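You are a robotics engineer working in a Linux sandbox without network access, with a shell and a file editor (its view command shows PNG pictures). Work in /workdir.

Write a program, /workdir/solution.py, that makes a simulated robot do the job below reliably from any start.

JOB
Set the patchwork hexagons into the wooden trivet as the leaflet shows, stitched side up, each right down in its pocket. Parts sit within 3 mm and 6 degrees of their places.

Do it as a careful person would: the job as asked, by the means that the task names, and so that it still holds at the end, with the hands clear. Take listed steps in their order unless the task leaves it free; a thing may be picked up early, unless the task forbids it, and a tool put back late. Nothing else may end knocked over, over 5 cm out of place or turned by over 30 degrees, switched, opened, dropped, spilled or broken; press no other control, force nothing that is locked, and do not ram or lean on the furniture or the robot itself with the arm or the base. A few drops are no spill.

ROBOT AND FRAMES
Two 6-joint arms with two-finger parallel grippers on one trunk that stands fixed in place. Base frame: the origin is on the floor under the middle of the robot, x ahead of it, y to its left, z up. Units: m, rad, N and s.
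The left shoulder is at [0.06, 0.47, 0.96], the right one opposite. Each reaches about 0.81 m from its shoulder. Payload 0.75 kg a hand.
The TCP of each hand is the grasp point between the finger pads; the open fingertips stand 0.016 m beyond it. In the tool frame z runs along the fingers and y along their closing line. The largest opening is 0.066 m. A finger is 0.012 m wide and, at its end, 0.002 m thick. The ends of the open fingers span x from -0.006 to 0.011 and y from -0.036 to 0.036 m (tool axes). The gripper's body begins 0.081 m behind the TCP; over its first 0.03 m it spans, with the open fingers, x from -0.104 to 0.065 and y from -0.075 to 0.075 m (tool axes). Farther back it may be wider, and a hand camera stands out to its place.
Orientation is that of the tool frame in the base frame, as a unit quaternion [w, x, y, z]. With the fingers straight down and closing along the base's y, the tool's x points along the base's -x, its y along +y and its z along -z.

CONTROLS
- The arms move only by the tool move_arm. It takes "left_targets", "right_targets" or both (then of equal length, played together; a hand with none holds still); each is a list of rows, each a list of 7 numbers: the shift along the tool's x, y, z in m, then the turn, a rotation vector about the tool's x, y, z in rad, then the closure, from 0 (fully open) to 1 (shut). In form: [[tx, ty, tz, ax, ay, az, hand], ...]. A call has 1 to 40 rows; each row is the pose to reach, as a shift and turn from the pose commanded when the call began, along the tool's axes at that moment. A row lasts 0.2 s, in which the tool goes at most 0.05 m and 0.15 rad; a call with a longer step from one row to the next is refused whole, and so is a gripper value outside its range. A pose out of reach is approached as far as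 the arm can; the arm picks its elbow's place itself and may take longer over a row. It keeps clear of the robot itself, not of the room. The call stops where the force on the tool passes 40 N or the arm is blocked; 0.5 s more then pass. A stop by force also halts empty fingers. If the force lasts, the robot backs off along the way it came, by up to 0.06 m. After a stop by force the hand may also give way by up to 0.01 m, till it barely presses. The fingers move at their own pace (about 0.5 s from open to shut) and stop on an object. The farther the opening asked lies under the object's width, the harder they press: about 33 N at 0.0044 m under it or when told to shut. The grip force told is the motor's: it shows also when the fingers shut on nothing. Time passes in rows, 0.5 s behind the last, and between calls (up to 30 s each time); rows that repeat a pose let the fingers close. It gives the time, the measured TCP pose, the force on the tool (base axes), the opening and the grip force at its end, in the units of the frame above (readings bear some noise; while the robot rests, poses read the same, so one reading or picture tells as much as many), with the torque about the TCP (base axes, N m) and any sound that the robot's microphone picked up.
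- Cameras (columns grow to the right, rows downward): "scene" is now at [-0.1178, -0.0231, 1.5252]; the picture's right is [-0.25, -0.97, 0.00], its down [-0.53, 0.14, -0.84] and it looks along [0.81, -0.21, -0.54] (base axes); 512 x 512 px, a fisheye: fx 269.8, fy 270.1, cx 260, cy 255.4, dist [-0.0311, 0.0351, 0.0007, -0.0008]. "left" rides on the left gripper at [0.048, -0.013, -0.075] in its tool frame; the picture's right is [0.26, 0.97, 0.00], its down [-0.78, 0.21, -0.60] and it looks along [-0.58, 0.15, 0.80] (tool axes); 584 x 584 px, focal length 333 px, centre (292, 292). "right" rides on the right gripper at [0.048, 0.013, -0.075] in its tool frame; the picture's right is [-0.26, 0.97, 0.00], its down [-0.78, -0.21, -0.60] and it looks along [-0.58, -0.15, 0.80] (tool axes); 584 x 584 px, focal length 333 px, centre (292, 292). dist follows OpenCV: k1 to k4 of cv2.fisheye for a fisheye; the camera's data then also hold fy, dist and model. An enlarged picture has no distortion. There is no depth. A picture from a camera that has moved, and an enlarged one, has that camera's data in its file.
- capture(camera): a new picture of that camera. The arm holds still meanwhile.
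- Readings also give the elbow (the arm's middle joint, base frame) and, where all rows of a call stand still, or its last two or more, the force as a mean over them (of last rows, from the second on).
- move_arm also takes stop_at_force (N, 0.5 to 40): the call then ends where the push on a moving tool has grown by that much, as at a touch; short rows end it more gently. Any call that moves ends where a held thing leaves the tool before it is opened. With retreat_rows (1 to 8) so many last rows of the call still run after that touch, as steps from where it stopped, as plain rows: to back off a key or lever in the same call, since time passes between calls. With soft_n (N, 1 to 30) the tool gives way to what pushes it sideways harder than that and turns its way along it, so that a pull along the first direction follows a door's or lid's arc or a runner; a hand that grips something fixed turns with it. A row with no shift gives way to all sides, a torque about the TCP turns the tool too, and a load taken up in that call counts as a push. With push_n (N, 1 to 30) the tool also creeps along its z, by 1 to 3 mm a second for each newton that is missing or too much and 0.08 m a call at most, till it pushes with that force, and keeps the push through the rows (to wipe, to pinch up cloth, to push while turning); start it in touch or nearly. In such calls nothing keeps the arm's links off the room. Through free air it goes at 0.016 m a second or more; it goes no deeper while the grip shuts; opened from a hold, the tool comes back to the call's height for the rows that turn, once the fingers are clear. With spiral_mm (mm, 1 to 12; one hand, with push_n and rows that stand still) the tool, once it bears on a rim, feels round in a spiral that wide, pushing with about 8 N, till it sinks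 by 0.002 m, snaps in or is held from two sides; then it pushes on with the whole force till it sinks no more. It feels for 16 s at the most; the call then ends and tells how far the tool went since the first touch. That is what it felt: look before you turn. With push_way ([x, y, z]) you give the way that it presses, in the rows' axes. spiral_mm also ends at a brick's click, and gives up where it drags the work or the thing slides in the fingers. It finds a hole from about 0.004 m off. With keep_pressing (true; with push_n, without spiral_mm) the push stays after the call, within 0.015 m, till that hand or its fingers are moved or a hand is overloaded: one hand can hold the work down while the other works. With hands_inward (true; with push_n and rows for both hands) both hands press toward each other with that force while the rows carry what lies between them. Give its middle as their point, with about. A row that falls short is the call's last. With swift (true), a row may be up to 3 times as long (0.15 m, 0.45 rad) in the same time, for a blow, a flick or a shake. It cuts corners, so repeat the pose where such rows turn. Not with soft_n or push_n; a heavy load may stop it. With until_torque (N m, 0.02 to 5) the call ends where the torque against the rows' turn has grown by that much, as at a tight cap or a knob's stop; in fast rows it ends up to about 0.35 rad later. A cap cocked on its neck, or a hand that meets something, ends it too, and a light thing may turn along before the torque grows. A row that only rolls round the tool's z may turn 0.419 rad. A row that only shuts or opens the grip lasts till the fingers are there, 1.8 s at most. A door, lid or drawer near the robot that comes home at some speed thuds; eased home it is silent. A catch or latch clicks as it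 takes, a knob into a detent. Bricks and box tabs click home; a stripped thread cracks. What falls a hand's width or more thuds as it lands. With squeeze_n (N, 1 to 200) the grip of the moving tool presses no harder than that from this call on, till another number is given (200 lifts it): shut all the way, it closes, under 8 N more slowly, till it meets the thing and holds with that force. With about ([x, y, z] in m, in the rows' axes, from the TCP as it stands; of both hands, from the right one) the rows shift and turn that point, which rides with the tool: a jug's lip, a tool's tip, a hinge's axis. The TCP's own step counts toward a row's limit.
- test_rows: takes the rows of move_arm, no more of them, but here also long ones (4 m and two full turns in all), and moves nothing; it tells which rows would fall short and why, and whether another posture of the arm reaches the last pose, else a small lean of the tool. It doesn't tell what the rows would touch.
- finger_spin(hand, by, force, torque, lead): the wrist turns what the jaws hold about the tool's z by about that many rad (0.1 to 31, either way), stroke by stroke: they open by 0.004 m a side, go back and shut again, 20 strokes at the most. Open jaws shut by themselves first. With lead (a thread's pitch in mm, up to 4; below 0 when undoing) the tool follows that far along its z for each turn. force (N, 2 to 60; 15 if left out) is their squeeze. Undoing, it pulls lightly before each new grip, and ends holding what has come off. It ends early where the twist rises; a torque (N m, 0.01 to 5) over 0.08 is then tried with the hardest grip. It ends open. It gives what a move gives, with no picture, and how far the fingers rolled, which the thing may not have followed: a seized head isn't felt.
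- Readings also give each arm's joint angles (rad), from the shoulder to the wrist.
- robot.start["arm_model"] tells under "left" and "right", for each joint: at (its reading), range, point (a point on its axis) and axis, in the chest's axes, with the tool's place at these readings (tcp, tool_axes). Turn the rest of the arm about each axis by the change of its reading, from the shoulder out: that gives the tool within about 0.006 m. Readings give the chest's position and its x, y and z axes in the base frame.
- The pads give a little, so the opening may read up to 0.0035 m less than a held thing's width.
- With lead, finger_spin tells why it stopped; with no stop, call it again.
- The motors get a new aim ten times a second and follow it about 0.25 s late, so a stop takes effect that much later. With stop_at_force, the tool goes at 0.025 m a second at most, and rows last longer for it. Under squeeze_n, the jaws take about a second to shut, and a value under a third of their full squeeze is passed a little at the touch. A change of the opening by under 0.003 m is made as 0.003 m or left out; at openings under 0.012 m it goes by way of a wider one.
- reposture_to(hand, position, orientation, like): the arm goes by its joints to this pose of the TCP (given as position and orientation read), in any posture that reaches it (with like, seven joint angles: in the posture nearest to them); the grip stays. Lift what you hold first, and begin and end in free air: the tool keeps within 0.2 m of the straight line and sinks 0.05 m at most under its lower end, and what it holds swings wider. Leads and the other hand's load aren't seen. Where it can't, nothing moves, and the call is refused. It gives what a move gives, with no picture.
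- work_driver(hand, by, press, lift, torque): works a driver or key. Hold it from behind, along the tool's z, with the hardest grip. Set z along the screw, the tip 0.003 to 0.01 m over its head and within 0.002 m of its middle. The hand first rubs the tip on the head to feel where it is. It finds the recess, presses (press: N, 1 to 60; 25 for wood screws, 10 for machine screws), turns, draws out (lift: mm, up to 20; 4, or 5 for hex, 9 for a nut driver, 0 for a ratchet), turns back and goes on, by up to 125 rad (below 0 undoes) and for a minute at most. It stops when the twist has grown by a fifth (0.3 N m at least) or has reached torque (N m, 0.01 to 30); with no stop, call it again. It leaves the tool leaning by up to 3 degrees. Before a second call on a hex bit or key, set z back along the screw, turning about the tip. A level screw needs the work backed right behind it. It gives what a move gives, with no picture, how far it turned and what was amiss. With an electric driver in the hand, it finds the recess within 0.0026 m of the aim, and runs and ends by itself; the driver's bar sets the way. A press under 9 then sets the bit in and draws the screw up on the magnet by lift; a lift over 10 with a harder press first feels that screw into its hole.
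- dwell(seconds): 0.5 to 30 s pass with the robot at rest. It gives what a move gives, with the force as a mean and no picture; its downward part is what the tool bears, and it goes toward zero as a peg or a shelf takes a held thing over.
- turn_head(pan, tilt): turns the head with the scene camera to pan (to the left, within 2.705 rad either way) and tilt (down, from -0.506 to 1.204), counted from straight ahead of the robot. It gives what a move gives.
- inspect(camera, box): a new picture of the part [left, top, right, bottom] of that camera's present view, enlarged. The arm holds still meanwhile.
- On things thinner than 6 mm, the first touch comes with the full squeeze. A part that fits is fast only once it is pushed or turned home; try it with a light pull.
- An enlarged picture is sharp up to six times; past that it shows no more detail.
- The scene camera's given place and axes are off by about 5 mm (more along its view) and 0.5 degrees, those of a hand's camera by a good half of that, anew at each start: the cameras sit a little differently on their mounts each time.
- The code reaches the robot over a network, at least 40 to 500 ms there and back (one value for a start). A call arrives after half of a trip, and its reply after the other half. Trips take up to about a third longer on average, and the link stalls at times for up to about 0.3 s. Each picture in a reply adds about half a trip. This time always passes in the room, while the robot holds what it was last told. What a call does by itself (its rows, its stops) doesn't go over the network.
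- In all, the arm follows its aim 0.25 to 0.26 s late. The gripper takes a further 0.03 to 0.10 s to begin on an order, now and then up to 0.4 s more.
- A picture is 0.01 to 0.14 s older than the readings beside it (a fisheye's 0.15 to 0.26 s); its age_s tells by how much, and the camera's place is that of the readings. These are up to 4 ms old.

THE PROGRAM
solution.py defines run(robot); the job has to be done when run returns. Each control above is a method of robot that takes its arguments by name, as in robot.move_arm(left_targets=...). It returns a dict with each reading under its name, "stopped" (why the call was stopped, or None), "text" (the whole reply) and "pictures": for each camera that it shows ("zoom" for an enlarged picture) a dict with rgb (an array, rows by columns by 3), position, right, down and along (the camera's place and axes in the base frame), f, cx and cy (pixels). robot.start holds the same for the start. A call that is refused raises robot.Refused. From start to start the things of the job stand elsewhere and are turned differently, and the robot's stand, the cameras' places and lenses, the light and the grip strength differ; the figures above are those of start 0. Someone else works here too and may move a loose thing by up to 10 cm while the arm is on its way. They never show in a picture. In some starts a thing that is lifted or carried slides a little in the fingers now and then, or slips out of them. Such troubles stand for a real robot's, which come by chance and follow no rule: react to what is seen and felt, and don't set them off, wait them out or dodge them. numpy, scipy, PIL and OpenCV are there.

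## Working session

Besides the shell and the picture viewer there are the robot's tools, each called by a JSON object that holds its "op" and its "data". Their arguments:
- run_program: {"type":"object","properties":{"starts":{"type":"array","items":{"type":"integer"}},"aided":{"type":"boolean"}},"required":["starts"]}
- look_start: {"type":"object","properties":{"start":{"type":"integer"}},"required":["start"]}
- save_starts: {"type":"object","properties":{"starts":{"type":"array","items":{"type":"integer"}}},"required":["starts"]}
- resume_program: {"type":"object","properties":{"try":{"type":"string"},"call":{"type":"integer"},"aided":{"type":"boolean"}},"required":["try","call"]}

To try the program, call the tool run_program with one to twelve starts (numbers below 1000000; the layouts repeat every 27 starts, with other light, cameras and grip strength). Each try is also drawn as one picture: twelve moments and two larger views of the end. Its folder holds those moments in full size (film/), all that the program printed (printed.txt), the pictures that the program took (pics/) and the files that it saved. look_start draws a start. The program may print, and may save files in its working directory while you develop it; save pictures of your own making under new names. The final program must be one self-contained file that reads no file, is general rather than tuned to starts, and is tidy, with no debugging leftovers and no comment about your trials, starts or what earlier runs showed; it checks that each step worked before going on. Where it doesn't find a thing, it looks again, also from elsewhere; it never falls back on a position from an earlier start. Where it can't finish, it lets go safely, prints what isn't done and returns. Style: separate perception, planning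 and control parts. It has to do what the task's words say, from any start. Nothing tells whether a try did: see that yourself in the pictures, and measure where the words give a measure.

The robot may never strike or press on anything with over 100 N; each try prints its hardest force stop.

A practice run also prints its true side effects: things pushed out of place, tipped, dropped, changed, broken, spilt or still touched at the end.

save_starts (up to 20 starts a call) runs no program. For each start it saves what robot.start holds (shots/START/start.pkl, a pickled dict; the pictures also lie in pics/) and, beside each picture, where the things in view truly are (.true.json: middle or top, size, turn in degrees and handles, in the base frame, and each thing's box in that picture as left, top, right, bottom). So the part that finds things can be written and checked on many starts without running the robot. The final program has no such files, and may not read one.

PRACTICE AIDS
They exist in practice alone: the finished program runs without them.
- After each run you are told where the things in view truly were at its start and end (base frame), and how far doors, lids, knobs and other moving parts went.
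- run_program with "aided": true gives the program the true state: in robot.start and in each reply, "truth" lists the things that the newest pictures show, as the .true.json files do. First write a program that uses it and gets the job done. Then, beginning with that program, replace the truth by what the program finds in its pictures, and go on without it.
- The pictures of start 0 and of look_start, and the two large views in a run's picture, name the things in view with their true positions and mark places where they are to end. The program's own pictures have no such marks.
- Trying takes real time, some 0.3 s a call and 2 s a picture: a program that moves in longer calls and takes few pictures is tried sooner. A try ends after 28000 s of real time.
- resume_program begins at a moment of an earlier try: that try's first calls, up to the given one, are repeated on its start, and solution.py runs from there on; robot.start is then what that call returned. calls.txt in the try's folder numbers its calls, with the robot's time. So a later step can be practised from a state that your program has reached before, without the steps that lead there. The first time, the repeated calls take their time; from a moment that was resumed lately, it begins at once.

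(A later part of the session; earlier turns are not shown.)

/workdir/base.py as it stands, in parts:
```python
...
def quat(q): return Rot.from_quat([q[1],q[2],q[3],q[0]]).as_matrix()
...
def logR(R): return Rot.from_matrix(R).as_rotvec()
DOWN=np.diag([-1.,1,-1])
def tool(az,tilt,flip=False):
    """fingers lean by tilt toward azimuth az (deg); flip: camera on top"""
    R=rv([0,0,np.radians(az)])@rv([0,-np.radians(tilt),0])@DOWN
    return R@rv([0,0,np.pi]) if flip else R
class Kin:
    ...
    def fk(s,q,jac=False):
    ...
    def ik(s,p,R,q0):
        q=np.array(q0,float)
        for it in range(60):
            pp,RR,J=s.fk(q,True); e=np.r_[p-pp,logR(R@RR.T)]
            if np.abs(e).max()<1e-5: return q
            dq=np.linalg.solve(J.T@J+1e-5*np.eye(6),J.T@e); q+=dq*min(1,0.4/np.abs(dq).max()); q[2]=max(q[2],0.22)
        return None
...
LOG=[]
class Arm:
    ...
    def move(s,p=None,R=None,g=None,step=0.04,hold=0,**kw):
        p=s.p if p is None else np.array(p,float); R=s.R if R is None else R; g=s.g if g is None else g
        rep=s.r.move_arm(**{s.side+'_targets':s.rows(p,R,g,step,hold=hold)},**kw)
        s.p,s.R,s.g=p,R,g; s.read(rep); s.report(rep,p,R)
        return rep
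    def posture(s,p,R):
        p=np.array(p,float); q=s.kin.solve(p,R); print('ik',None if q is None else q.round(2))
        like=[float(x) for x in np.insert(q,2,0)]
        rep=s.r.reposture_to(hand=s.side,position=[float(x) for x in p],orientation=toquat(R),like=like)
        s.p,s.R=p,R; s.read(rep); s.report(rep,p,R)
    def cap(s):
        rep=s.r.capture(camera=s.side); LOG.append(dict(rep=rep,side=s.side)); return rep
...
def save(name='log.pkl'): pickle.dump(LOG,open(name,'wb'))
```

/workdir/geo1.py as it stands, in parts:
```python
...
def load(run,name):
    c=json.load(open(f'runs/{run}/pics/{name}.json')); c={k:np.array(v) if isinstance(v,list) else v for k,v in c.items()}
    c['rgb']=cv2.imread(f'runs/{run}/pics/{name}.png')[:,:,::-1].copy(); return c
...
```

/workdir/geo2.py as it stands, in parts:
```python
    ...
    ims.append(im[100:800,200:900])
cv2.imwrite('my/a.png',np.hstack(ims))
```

```bash
cd /workdir; python3 - <<'EOF'
from base import *
Lg=pickle.load(open('runs/005_start0/log.pkl','rb'))
s=pickle.load(open('shots/0/start.pkl','rb')); k=Kin(s,'left')
for e in Lg[1:]:
    if 'p' not in e: continue
    r=e['rep']; q=np.array(r['left_joint angles'])[k.idx]; qc=k.ik(e['p'],e['R'],q)
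    print(r['t'],((e['p']-[0.58,0.05,0.83])*1000).round(0),((np.array(r['left_position'])-[0.58,0.05,0.83])*1000).round(1),'qc',(qc*1000).round(0).astype(int),'dq',((q-qc)*1000).round(0).astype(int),r['left_contact_force'])
EOF
```

```text
6.3 [-23.   0.  70.] [-29.6   1.6  55.6] qc [  737   769  1026  -164   787 -2846] dq [ 5 11 16  2  9  5] [-5.6, 4.4, -0.3]
7.3 [0. 0. 0.] [ -7.    4.5 -13.2] qc [  710   931   958  -159   690 -2862] dq [ 2  6 21 -2 12  5] [-6.4, 4.9, 1.7]
8.4 [0. 0. 0.] [ -6.6   3.9 -13.6] qc [  710   931   958  -159   690 -2862] dq [ 2  8 18 -2 10  5] [-6.6, 5.0, 1.5]
9.4 [0. 0. 0.] [ -6.4   3.9 -13.5] qc [  710   931   958  -159   690 -2862] dq [ 2  8 18 -2 10  5] [-5.7, 4.7, 0.8]
11.0 [0. 0. 0.] [ -6.2   3.8 -13.4] qc [  710   931   958  -159   690 -2862] dq [ 2 10 16 -2 10  3] [-6.0, 4.5, 1.1]
13.6 [0. 0. 0.] [ -5.9   3.6 -13.1] qc [  710   931   958  -159   690 -2862] dq [ 2 10 14 -2 10  3] [-3.9, 3.3, 1.1]
18.2 [0. 0. 0.] [ -5.5   3.5 -13. ] qc [  710   931   958  -159   690 -2862] dq [ 2 11 12 -2 10  3] [-3.5, 3.1, 1.3]
26.8 [0. 0. 0.] [ -4.9   3.7 -13.3] qc [  710   931   958  -159   690 -2862] dq [ 0 11 11  0 10  3] [-1.9, 2.5, 0.6]
57.4 [0. 0. 0.] [ -4.5   3.8 -14.8] qc [  710   931   958  -159   690 -2862] dq [ 0 17  9  0  8  1] [-1.2, 0.4, -0.4]
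58.2 [1. 0. 0.] [ -4.5   3.8 -14.8] qc [  709   935   951  -158   693 -2865] dq [ 1 13 16 -1  5  4] [-5.0, 2.7, 0.9]
59.0 [2. 0. 0.] [ -3.8   3.4 -13.6] qc [  708   938   944  -156   697 -2867] dq [ 2 10 16 -1  5  5] [-6.5, 5.3, 1.2]
59.8 [3. 0. 0.] [ -3.1   2.5 -14.2] qc [  706   942   937  -155   700 -2870] dq [ 4 11 16  0  5  4] [-7.1, 5.6, 0.9]
60.5 [4. 0. 0.] [ -2.9   2.5 -14.1] qc [  705   945   930  -153   703 -2872] dq [ 4  8 21 -2  2  6] [-7.4, 6.0, 0.6]
61.4 [6. 0. 0.] [ -0.6   1.8 -13.8] qc [  703   952   916  -150   710 -2877] dq [ 4 11 14 -2  6  4] [-6.9, 5.7, 0.3]
62.2 [8. 0. 0.] [  1.    1.5 -14.8] qc [  701   960   902  -147   716 -2882] dq [ 4 12 16 -1  3  6] [-7.8, 5.1, 0.6]
63.0 [6. 0. 0.] [  1.4   2.1 -14.9] qc [  703   952   916  -150   710 -2877] dq [ 2 20  2  2  9 -1] [-2.2, 1.2, 0.7]
63.8 [4. 0. 0.] [  1.5   2.6 -16. ] qc [  705   945   930  -153   703 -2872] dq [ 0 27 -8  1 11 -4] [4.2, -3.5, 0.1]
64.7 [2. 0. 0.] [ -1.4   5.3 -23. ] qc [  708   938   944  -156   697 -2867] dq [-3 34 -2  2 10 -4] [6.5, -4.8, -1.4]
65.6 [0. 0. 0.] [ -2.7   6.6 -26.4] qc [  710   931   958  -159   690 -2862] dq [-5 41 -5  2 12 -4] [7.3, -5.8, -2.1]
66.4 [-2.  0.  0.] [ -5.    7.8 -28.9] qc [  712   924   971  -163   684 -2857] dq [-5 45 -4  2  9 -4] [8.1, -5.6, -2.6]
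67.1 [-4.  0.  0.] [ -6.9   7.  -28.4] qc [  715   918   984  -166   678 -2852] dq [-6 44 -5  2 10 -3] [7.9, -6.5, -1.7]
67.9 [-6.  0.  0.] [ -9.8   7.3 -29. ] qc [  717   911   997  -169   672 -2847] dq [-5 42  1  1  7 -1] [8.3, -7.0, -3.3]
68.7 [-8.  0.  0.] [-11.1   7.  -29. ] qc [  719   905  1010  -172   667 -2842] dq [-5 44 -5  3  8 -3] [7.2, -5.6, -2.5]
69.5 [-4.  0.  0.] [-11.1   6.7 -27.9] qc [  715   918   984  -166   678 -2852] dq [-1 31 20 -3  1  7] [-2.5, 2.0, -1.0]
70.3 [0. 0. 0.] [ -7.    2.7 -17.9] qc [  710   931   958  -159   690 -2862] dq [ 4 17 16 -2  3  7] [-5.7, 4.8, 0.9]
71.0 [0. 1. 0.] [ -6.9   2.7 -17.8] qc [  709   928   963  -159   687 -2864] dq [ 5 21  9 -2  6  7] [-4.9, 2.4, 0.4]
71.8 [0. 2. 0.] [ -5.9   2.8 -17.6] qc [  707   925   969  -158   684 -2865] dq [ 5 24  3 -3  5  6] [1.4, -1.9, 0.4]
72.6 [0. 3. 0.] [ -5.9   4.3 -18.6] qc [  706   922   975  -158   681 -2866] dq [ 4 27  1 -1  7  5] [4.9, -3.6, -0.5]
73.4 [0. 4. 0.] [ -5.9   4.9 -19.7] qc [  704   920   980  -157   678 -2868] dq [ 5 29 -1 -2  8  6] [4.5, -4.5, -1.2]
74.2 [0. 6. 0.] [ -5.9   7.3 -22.3] qc [  702   914   991  -156   673 -2870] dq [ 5 34 -3 -1  9  6] [5.9, -4.6, 0.3]
75.0 [0. 8. 0.] [ -5.8  10.4 -25.2] qc [  699   908  1002  -154   667 -2873] dq [ 3 40 -5 -1 10  4] [6.0, -5.8, -1.6]
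75.8 [0. 6. 0.] [ -6.   10.6 -25.5] qc [  702   914   991  -156   673 -2870] dq [ 0 34  7  1  2  1] [1.9, -1.9, -2.1]
76.6 [0. 4. 0.] [ -6.7  10.9 -26. ] qc [  704   920   980  -157   678 -2868] dq [-2 28 18  2  3 -1] [-2.2, 1.3, -2.0]
77.5 [0. 2. 0.] [ -3.9   9.2 -20.4] qc [  707   925   969  -158   684 -2865] dq [-5 23 14  1  4 -4] [-4.3, 3.9, -0.2]
78.2 [0. 0. 0.] [ -2.3   7.9 -17. ] qc [  710   931   958  -159   690 -2862] dq [-8 17 14  2  3 -6] [-6.1, 6.0, -0.4]
79.0 [ 0. -2.  0.] [ -2.8   4.4 -14.7] qc [  713   937   946  -160   696 -2860] dq [-6 14 14  1  6 -2] [-6.2, 5.5, 1.3]
79.7 [ 0. -4.  0.] [ -2.7   3.4 -15.1] qc [  715   943   934  -162   703 -2857] dq [-6 12 21  1  0 -4] [-7.0, 5.2, 1.4]
80.5 [ 0. -6.  0.] [ -3.2   1.3 -15.5] qc [  718   949   922  -163   709 -2855] dq [-6 11 20  2  0 -2] [-6.7, 6.5, 1.2]
81.3 [ 0. -8.  0.] [ -3.1  -0.8 -15.4] qc [  721   955   910  -164   715 -2853] dq [-5 12 20  2  1 -1] [-6.4, 5.9, 0.7]
82.3 [ 0. -4.  0.] [ -3.6  -1.6 -15.9] qc [  715   943   934  -162   703 -2857] dq [ 1 24  0  0  7  3] [3.0, -3.3, 0.4]
83.0 [0. 0. 0.] [ -7.1   1.3 -24.2] qc [  710   931   958  -159   690 -2862] dq [ 6 36  0 -2  8  5] [6.2, -6.0, -1.2]
83.8 [0. 0. 1.] [ -6.8   2.4 -25.3] qc [  710   930   957  -159   692 -2863] dq [ 4 37  5 -2  3  4] [2.4, -3.9, -2.7]
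84.5 [0. 0. 2.] [ -7.1   2.8 -25.4] qc [  710   928   956  -159   694 -2863] dq [ 4 37  6 -2  4  4] [2.2, -2.0, -1.5]
85.3 [0. 0. 3.] [ -7.    2.8 -25.3] qc [  710   927   956  -158   696 -2864] dq [ 4 38  6 -3  2  5] [3.9, -4.2, -2.8]
86.1 [0. 0. 4.] [ -7.3   3.2 -25.4] qc [  710   925   955  -158   699 -2864] dq [ 4 40  7 -1  1  5] [3.6, -4.1, -2.7]
86.9 [0. 0. 6.] [ -7.2   3.4 -23.9] qc [  710   922   954  -157   703 -2866] dq [ 4 41  8 -2 -1  7] [5.1, -6.3, -2.6]
87.7 [0. 0. 8.] [ -8.3   4.2 -24.6] qc [  710   920   952  -156   707 -2867] dq [ 4 42 11 -1  3  5] [1.9, -2.4, -3.1]
88.5 [0. 0. 6.] [ -8.2   4.2 -24.2] qc [  710   922   954  -157   703 -2866] dq [ 4 40  8  0  7  4] [3.8, -4.1, -2.5]
89.4 [0. 0. 4.] [ -7.8   4.1 -23.7] qc [  710   925   955  -158   699 -2864] dq [ 4 37  7  1  8  2] [2.7, -2.6, -1.9]
90.3 [0. 0. 2.] [ -7.4   3.7 -23.2] qc [  710   928   956  -159   694 -2863] dq [ 4 34  6  2 11  1] [1.0, -0.6, -1.1]
91.0 [0. 0. 0.] [ -6.4   2.6 -22.6] qc [  710   931   958  -159   690 -2862] dq [ 2 31  5  0  5  0] [4.9, -4.7, -0.7]
91.8 [ 0.  0. -2.] [ -5.9   2.1 -22.4] qc [  710   934   959  -160   686 -2861] dq [ 2 28  6  1  3 -1] [4.5, -3.7, -0.6]
92.6 [ 0.  0. -4.] [ -5.9   2.2 -22.7] qc [  710   937   960  -161   682 -2860] dq [ 2 25  7  2  6 -2] [1.0, -0.1, -0.7]
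93.3 [ 0.  0. -6.] [ -5.5   1.9 -22.9] qc [  710   940   961  -162   678 -2859] dq [ 2 22  8  1  3 -3] [3.9, -3.3, 0.5]
94.1 [ 0.  0. -8.] [ -5.5   2.  -22.9] qc [  710   943   962  -163   674 -2858] dq [ 2 19  7  2  7 -3] [1.1, -0.6, 1.1]
95.0 [ 0.  0. -4.] [ -5.7   2.5 -24. ] qc [  710   937   960  -161   682 -2860] dq [ 2 25 10  0 -1 -1] [4.1, -3.5, -1.2]
95.7 [0. 0. 0.] [ -6.7   3.4 -24.9] qc [  710   931   958  -159   690 -2862] dq [ 2 31 14 -2 -2  1] [4.0, -4.2, -2.4]
96.5 [0. 0. 0.] [ -7.2   3.9 -25.2] qc [  711   932   957  -164   692 -2854] dq [ 1 28 15  3 -1 -7] [-1.0, 0.1, -1.5]
97.3 [0. 0. 0.] [ -6.2   4.9 -24.7] qc [  712   932   956  -169   693 -2845] dq [ 0 28 14  0 -2 -5] [1.3, -0.1, -0.9]
98.2 [0. 0. 0.] [ -6.2   6.6 -24.8] qc [  714   933   954  -178   696 -2828] dq [-2 27 16 -2  6 -1] [0.9, -2.2, -1.1]
99.0 [0. 0. 0.] [ -5.9   6.2 -24.5] qc [  716   934   952  -188   699 -2811] dq [-4 26 18  8 -1 -9] [-0.3, 0.6, -1.4]
99.8 [0. 0. 0.] [ -4.9   5.5 -23.6] qc [  714   933   954  -178   696 -2828] dq [-2 27 16 -4 -7  6] [6.0, -5.0, -1.2]
100.5 [0. 0. 0.] [ -5.4   4.5 -23.8] qc [  712   932   956  -169   693 -2845] dq [ 0 28 14 -4 -4  9] [4.5, -4.9, -1.3]
101.3 [0. 0. 0.] [ -6.5   3.6 -23.9] qc [  710   931   958  -159   690 -2862] dq [ 2 29 14  0 -1  7] [3.2, -3.2, -0.8]
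102.0 [0. 0. 0.] [ -7.    3.2 -24. ] qc [  708   930   959  -150   688 -2880] dq [ 2 30 13  3  1  5] [0.6, -1.2, -0.9]
102.8 [0. 0. 0.] [ -7.    2.2 -24.4] qc [  706   929   961  -140   685 -2897] dq [ 4 31 15 -3 -8 10] [6.1, -5.4, -1.6]
103.6 [0. 0. 0.] [ -6.2   5.  -24.7] qc [  710   931   958  -159   690 -2862] dq [ 0 27 18 -5 -4  1] [1.8, -2.0, -1.7]
```

```bash
cd /workdir; cat base.py > solution.py; cat >> solution.py <<'EOF'
def run(robot):
    L=Arm(robot,'left'); R=Arm(robot,'right')
    R.move([0.30,-0.5,1.0],DOWN)
    L.posture([0.557,0.05,0.90],tool(-30,33,True))
    p=np.array([0.58,0.05,0.85]); L.move(p)
    q0=L.kin.ik(L.p,L.R,L.q); q0[1]-=0.016; q0[2]+=0.010
    def go(q,tag,pic=False):
        L.move(*L.kin.fk(q)); LOG[-1].update(qc=q.copy(),tag=tag)
        if pic: L.cap()
    for i in range(8): go(q0,'zero',i in (0,7))
    for j,(amp,st) in enumerate([(12,2),(27,3),(18,2),(12,2),(14,2),(16,4)]):
        seq=list(range(st,amp+1,st))+list(range(amp-st,-amp-1,-st))+list(range(-amp+st,1,st))
        for d in seq:
            go(q0+np.eye(6)[j]*d/1000,j,abs(d)==amp)
    save()
    print('\n'*3000)
EOF
```

```text
(no output)
```

{"op": "run_program", "data": {"starts": [5], "aided": true}}

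```text
start 5: the program ran to its end; ended at 149 s after 189 calls; force stops 0; side effects: none; picture: runs/006_start5/film.png
truly, at the start (base frame, m): trivet base middle [0.57, 0.05, 0.756], turned -90.0 degrees; yellow hexagon middle [0.604, 0.237, 0.756], turned 118.0 degrees; yellow hexagon middle [0.687, 0.237, 0.756], turned 105.0 degrees; red hexagon middle [0.562, -0.222, 0.756], turned 123.0 degrees; red hexagon middle [0.676, -0.126, 0.756], turned -92.0 degrees; pink hexagon middle [0.657, -0.234, 0.756], turned -4.0 degrees; pink hexagon middle [0.52, 0.237, 0.756], turned 103.0 degrees; blue hexagon middle [0.645, 0.322, 0.756], turned 107.0 degrees; blue hexagon middle [0.389, -0.132, 0.756], turned 137.0 degrees; blue hexagon middle [0.437, 0.237, 0.756], turned 136.0 degrees; blue hexagon middle [0.52, -0.137, 0.756], turned 100.0 degrees; green hexagon middle [0.562, 0.322, 0.756], turned 138.0 degrees; green hexagon middle [0.448, -0.354, 0.749], turned 60.0 degrees; green hexagon middle [0.471, 0.329, 0.756], turned -5.0 degrees; green hexagon middle [0.604, -0.137, 0.756], turned 98.0 degrees; trivet parts board middle [0.562, 0.05, 0.744], turned -90.0 degrees
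truly, at the end (base frame, m): trivet base middle [0.57, 0.05, 0.756], turned -90.0 degrees; yellow hexagon middle [0.604, 0.237, 0.756], turned 118.0 degrees; red hexagon middle [0.562, -0.222, 0.756], turned 123.0 degrees; red hexagon middle [0.676, -0.126, 0.756], turned -92.0 degrees; pink hexagon middle [0.657, -0.234, 0.756], turned -4.0 degrees; pink hexagon middle [0.52, 0.237, 0.756], turned 103.0 degrees; blue hexagon middle [0.645, 0.322, 0.756], turned 107.0 degrees; blue hexagon middle [0.389, -0.132, 0.756], turned 137.0 degrees; blue hexagon middle [0.437, 0.237, 0.756], turned 136.0 degrees; blue hexagon middle [0.52, -0.137, 0.756], turned 100.0 degrees; green hexagon middle [0.562, 0.322, 0.756], turned 138.0 degrees; green hexagon middle [0.448, -0.354, 0.749], turned 60.0 degrees; green hexagon middle [0.471, 0.329, 0.756], turned -5.0 degrees; green hexagon middle [0.604, -0.137, 0.756], turned 98.0 degrees; trivet parts board middle [0.562, 0.05, 0.744], turned -90.0 degrees; patchwork trivet leaflet middle [0.878, 0.026, 0.873], turned -89.0 degrees
```

```bash
cd /workdir; export OMP_NUM_THREADS=1; cat > an1.py <<'EOF'
from base import *
Lg=pickle.load(open('runs/006_start5/log.pkl','rb'))
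s=pickle.load(open('shots/5/start.pkl','rb')); k=Kin(s,'left')
E=[e for e in Lg if 'qc' in e]; q0=E[0]['qc']
Q=np.array([np.array(e['rep']['left_joint angles'])[k.idx] for e in E]); C=np.array([e['qc'] for e in E])
P=np.array([e['rep']['left_position'] for e in E])
print('fk err',(np.array([k.fk(q)[0] for q in Q])-P).mean(0)*1000,(np.array([k.fk(q)[0] for q in Q])-P).std(0)*1000)
import PIL.Image, PIL.ImageDraw
W=1500;H=170; im=np.full((H*6,W,3),255,np.uint8)
for j in range(6):
    for v in range(-40,41,10): cv2.line(im,(0,int(H*j+H/2-v*2)),(W,int(H*j+H/2-v*2)),(225,225,225),1)
    m=np.median(Q[:,j]-q0[j])
    for A,col in ((C[:,j]-q0[j],(255,0,0)),(Q[:,j]-q0[j]-m,(0,0,255))):
        pts=np.c_[np.arange(len(A))*W/len(A),H*j+H/2-A*2000*(1 if j==1 else 2)].astype(np.int32); cv2.polylines(im,[pts],False,col,1,cv2.LINE_AA)
    cv2.putText(im,f'j{j} {m*1000:.0f}',(5,H*j+15),0,0.5,(0,0,0))
cv2.imwrite('my/a.png',im)
EOF
python3 an1.py
```

```text
fk err [ 0.00265072 -0.06625092 -0.2766464 ] [0.25085106 0.27661268 0.46775269]
```

View /workdir/my/a.png

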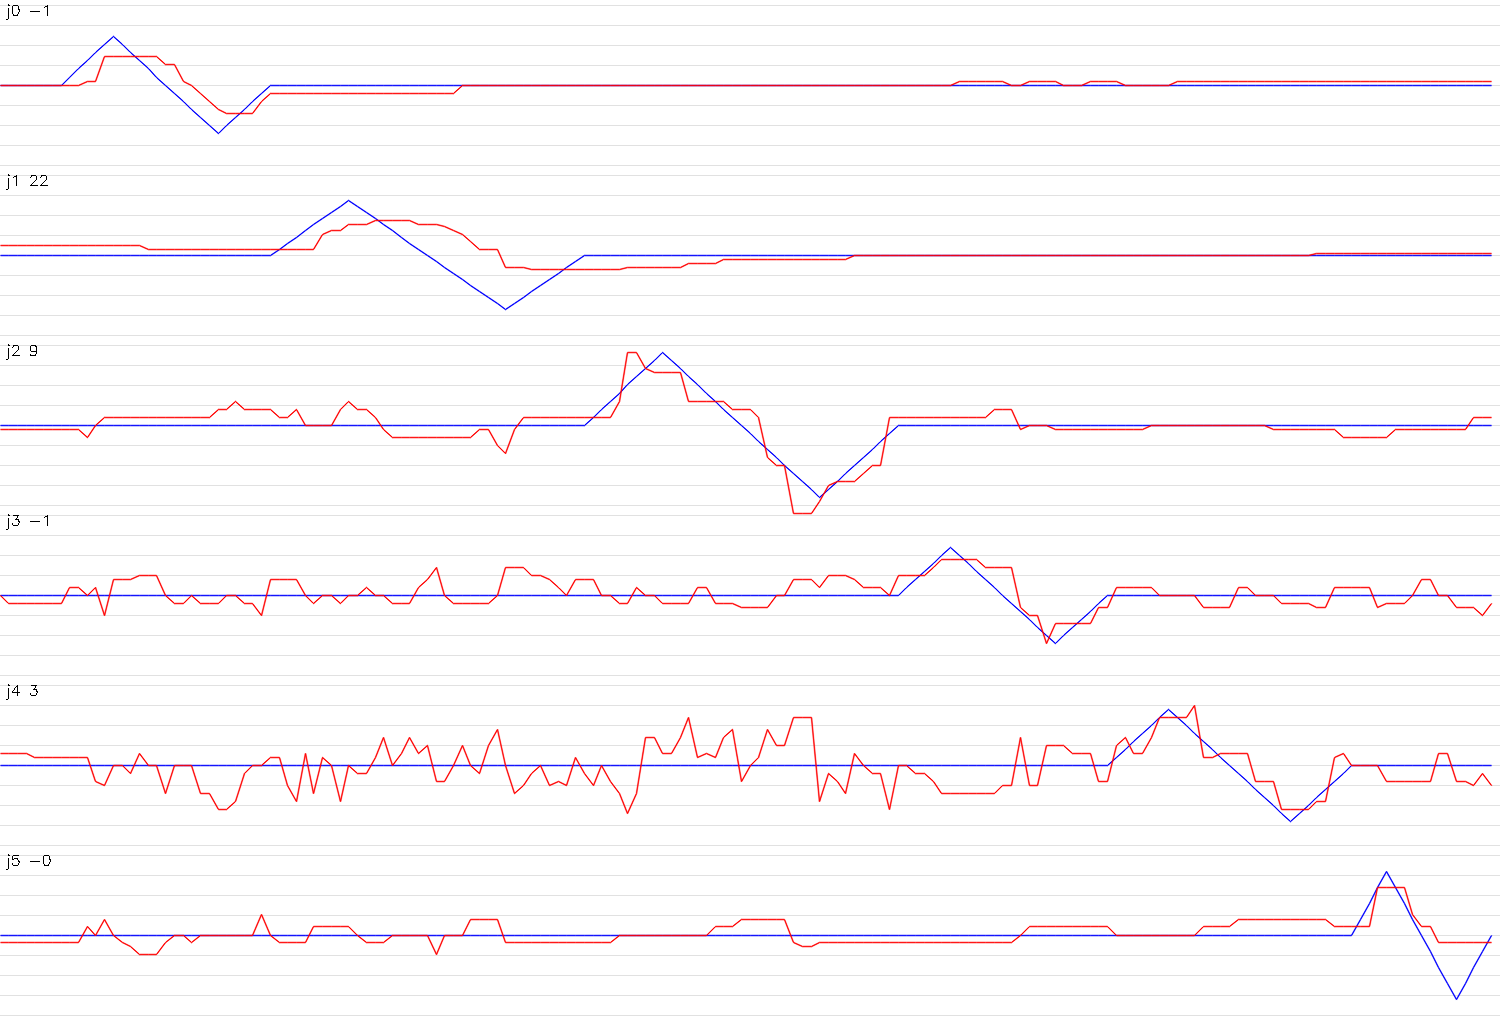

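```bash
cd /workdir; export OMP_NUM_THREADS=1; cat >> an1.py <<'EOF'
Rr=np.array([logR(quat(e['rep']['left_orientation'])@E[0]['R'].T) for e in E])
tags=np.array([-1 if e['tag']=='zero' else e['tag'] for e in E])
rad=np.array([0.52,-0.42,0]); rad/=np.linalg.norm(rad); B=np.array([rad,np.cross([0,0,1],rad),[0,0,1]])
Pc=np.array([e['p'] for e in E])
for t in range(-1,6):
    m=tags==t; d=(P-Pc)[m]@B.T*1000
    print(t,'step rms rad/tan/z',np.diff(d,axis=0).std(0).round(2),'std',d.std(0).round(2),'rot',np.degrees(Rr[m]@B.T).std(0).round(2))
m=tags>=3
print(((P-P[m].mean(0))[m]@B.T*1000).round(1).T)
print(np.corrcoef((Q-C)[m].T).round(1))
print([e['rep']['text'] for e in E][-5][-400:])
EOF
python3 an1.py
```

```text
fk err [ 0.00265072 -0.06625092 -0.2766464 ] [0.25085106 0.27661268 0.46775269]
-1 step rms rad/tan/z [0.05 0.06 0.07] std [0.09 0.05 0.16] rot [0.   0.04 0.04]
0 step rms rad/tan/z [0.67 1.05 0.45] std [0.65 2.96 0.52] rot [0.1  0.21 0.33]
1 step rms rad/tan/z [0.99 0.38 1.99] std [1.16 0.7  7.48] rot [0.15 0.61 0.1 ]
2 step rms rad/tan/z [0.92 0.25 1.27] std [1.   0.5  1.86] rot [0.13 0.6  0.11]
3 step rms rad/tan/z [0.63 0.44 0.39] std [0.61 0.46 0.49] rot [0.35 0.19 0.06]
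4 step rms rad/tan/z [0.69 0.19 0.45] std [0.67 0.22 0.61] rot [0.09 0.45 0.09]
5 step rms rad/tan/z [0.59 0.35 0.44] std [0.5  0.33 0.58] rot [0.22 0.17 0.24]
[[-0.4 -0.3 -0.3  0.   0.7  0.7  0.6  0.6  0.6  0.5  0.3 -0.  -0.2 -1.1  0.9  0.9 -0.6 -0.7 -0.6 -0.3 -0.3 -0.3  0.8  0.8 -0.8 -0.7 -0.3 -0.3 -1.3 -2.2 -2.2 -2.2 -2.2 -2.6 -0.7 -0.7 -1.2 -1.1 -0.9
  -0.8  0.4  0.5  0.3  1.8  1.9  1.9  1.9  1.8  1.7 -0.3 -0.1  0.5  0.5  0.5  0.5  0.8  0.8  0.7  0.6  0.6  0.6 -0.7 -0.6  0.9  0.9  0.2 -0.4  0.1]
 [-0.4 -0.4 -0.4 -0.7 -1.2 -1.3 -1.2 -1.4 -1.4 -1.2 -1.1 -0.8 -0.7  0.6  0.8  0.8  2.   1.2  1.2  1.1  1.1  1.1  0.5  0.4  0.2  0.2  0.2  0.1  0.2  0.5  0.6  0.5  0.5  0.5  0.3  0.4  0.4  0.4 -0.2
  -0.3  0.  -0.   0.1 -0.2 -0.2 -0.2 -0.2  0.1  0.1 -0.4 -0.4 -0.5 -0.5 -0.5  0.5  0.1  0.1  0.1 -0.3 -0.6 -0.6 -0.2 -0.1  0.1  0.1  0.2  0.5 -0.1]
 [-0.3 -0.2 -0.2 -0.1  0.2  0.1  0.   0.  -0.1 -0.1 -0.3 -0.6 -0.7  0.3  1.2  1.2  0.2  0.3  0.5  0.6  0.6  0.6  1.2  1.1  0.   0.1  0.3  0.4 -0.8 -1.3 -1.3 -1.3 -1.3 -1.5 -0.7 -0.7 -1.  -0.9 -1.1
  -1.   0.   0.1  0.   1.   1.1  1.1  1.1  1.   1.  -0.2  0.1  0.3  0.3  0.3  0.2  0.4  0.3  0.2  0.2  0.1  0.1 -0.6 -0.5  0.3  0.2 -1.1 -1.4 -1.1]]
[[ 1.   0.4 -0.2 -0.2  0.   0.3]
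 [ 0.4  1.  -0.4 -0.2 -0.1  0.3]
 [-0.2 -0.4  1.   0.2 -0.5 -0.3]
 [-0.2 -0.2  0.2  1.   0.  -0.3]
 [ 0.  -0.1 -0.5  0.   1.   0.3]
 [ 0.3  0.3 -0.3 -0.3  0.3  1. ]]
 -0.2]
right_wrist_torque: [-0.03, 0.0, -0.01]
right_opening: 0.066
right_finger_force: 0.0
right_joint angles: [-0.147, -0.365, 0.0, 2.152, 0.023, 1.358, -0.152]
right_elbow: [0.0089, -0.4629, 1.2618]
left joints allow a turn about the tool's z of: [0.175, -5.934]
chest position: [0.0001, -0.0, 0.9599]
chest axes: [[1.0, 0.0, 0.0], [0.0, 1.0, 0.0], [0.0, 0.0, 1.0]]
head pan, tilt: [-0.049, 0.648]
```

```bash
cd /workdir; python3 - <<'EOF'
import cv2,numpy as np
d='runs/004_start0/pics/'
def crop(n,x,y,s): return cv2.resize(cv2.imread(d+n+'.png')[y:y+s,x:x+s],(450,450),interpolation=cv2.INTER_CUBIC)
cv2.imwrite('my/a.png',np.vstack([np.hstack([crop('030_left',140,430,154),crop('034_left',180,0,150),crop('030_left',25,0,180)]),np.hstack([crop('039_left',140,160,130),crop('039_left',330,200,130),crop('041_left',200,160,220)])]))
EOF
```

```text
(no output)
```

View /workdir/my/a.png

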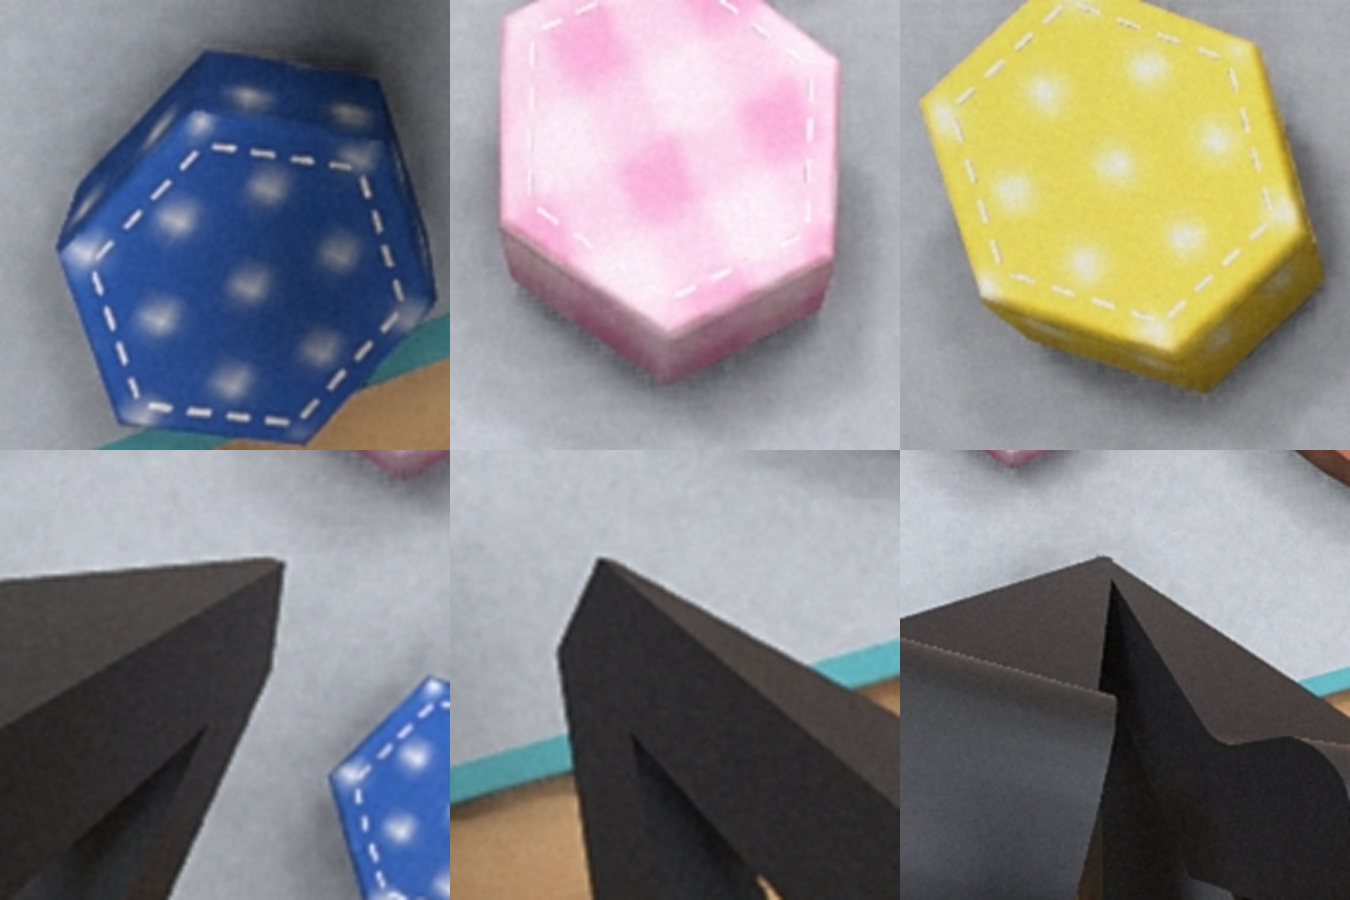

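```bash
cd /workdir; export OMP_NUM_THREADS=1; cat > stat1.py <<'EOF'
from base import *
import json
S=[pickle.load(open(f'shots/{i}/start.pkl','rb')) for i in range(27)]
W=900; plot=np.full((W,W,3),60,np.uint8)
def ch(im): 
    l=np.log(im.astype(np.float32)+4); return np.stack([l[...,0]-l[...,1],l[...,2]-l[...,1]],-1)
rows=[]
for i,s in enumerate(S):
    for cam in ('left','right'):
        c=s['pictures'][cam]; im=cv2.GaussianBlur(c['rgb'],(0,0),1.0)
        th=json.load(open(f'shots/{i}/pics/000_{cam}.true.json'))['things']
        tv=[t for t in th if t['name']=='trivet base']
        if not tv: continue
        v,u=np.mgrid[0:584,0:584]; d=((u-292)/c['f'])[...,None]*c['right']+((v-292)/c['f'])[...,None]*c['down']+c['along']
        P=c['position']+d*((0.748-c['position'][2])/d[...,2])[...,None]; x=P[...,0]-tv[0]['centre'][0]+0.008; y=P[...,1]-tv[0]['centre'][1]
        m=(abs(x)<0.15)&(abs(y)<0.29)&(np.hypot(x,y)>0.14)&(im.max(-1)>90)&(d[...,2]<0)
        if m.sum()<500: continue
        w=np.median(ch(im)[m],0); rows.append((i,cam[0],*np.median(im[m],0).astype(int)))
        mm=(abs(x)<0.2)&(abs(y)<0.4)&(d[...,2]<0)&(im.max(-1)>70)
        g=np.abs(cv2.Laplacian(ch(im),-1)).sum(-1)<0.03; mm&=g
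        idx=np.flatnonzero(mm); cc=(ch(im)-w).reshape(-1,2)[idx]; col=im.reshape(-1,3)[idx]
        px=np.clip((np.c_[cc[:,0]+1.5,1.2-cc[:,1]]*260).astype(int),0,W-1); plot[px[:,1],px[:,0]]=col[:,::-1]
for k in np.arange(-1.5,2,0.5):
    cv2.line(plot,(int((k+1.5)*260),0),(int((k+1.5)*260),W),(0,0,0)); cv2.line(plot,(0,int((1.2-k)*260)),(W,int((1.2-k)*260)),(0,0,0)); cv2.putText(plot,str(k),(int((k+1.5)*260)+2,W-5),0,0.5,(255,255,255)); cv2.putText(plot,str(k),(2,int((1.2-k)*260)),0,0.5,(255,255,255))
cv2.imwrite('my/a.png',plot); print([tuple(map(str,r)) and f'{r[0]}{r[1]}:{r[2]},{r[3]},{r[4]}' for r in rows])
EOF
python3 stat1.py
```

```text
['0l:187,191,199', '0r:190,196,204', '1l:210,209,204', '1r:232,228,218', '2l:253,246,236', '2r:228,230,229', '3l:170,174,174', '3r:142,137,132', '4l:245,234,228', '4r:192,192,198', '5r:214,200,190', '6l:172,167,155', '6r:204,198,187', '7l:178,179,178', '7r:190,191,191', '8r:199,207,201', '9l:163,165,168', '9r:178,170,165', '10l:196,192,191', '10r:169,172,175', '11l:187,192,193', '11r:184,190,188', '12l:174,179,186', '12r:194,188,190', '13l:186,188,195', '13r:222,223,236', '14l:177,173,170', '14r:191,178,175', '15l:189,189,190', '15r:200,186,189', '16l:183,191,193', '16r:172,192,209', '17l:163,162,156', '17r:183,177,172', '18l:174,166,152', '18r:205,202,189', '19l:179,177,174', '19r:177,170,165', '20l:194,192,190', '21r:186,185,189', '22l:153,155,154', '22r:165,163,164', '23l:194,190,186', '23r:224,230,241', '24l:154,147,130', '24r:192,181,169', '25l:185,189,185', '25r:211,206,206', '26l:187,186,180', '26r:190,190,195']
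```

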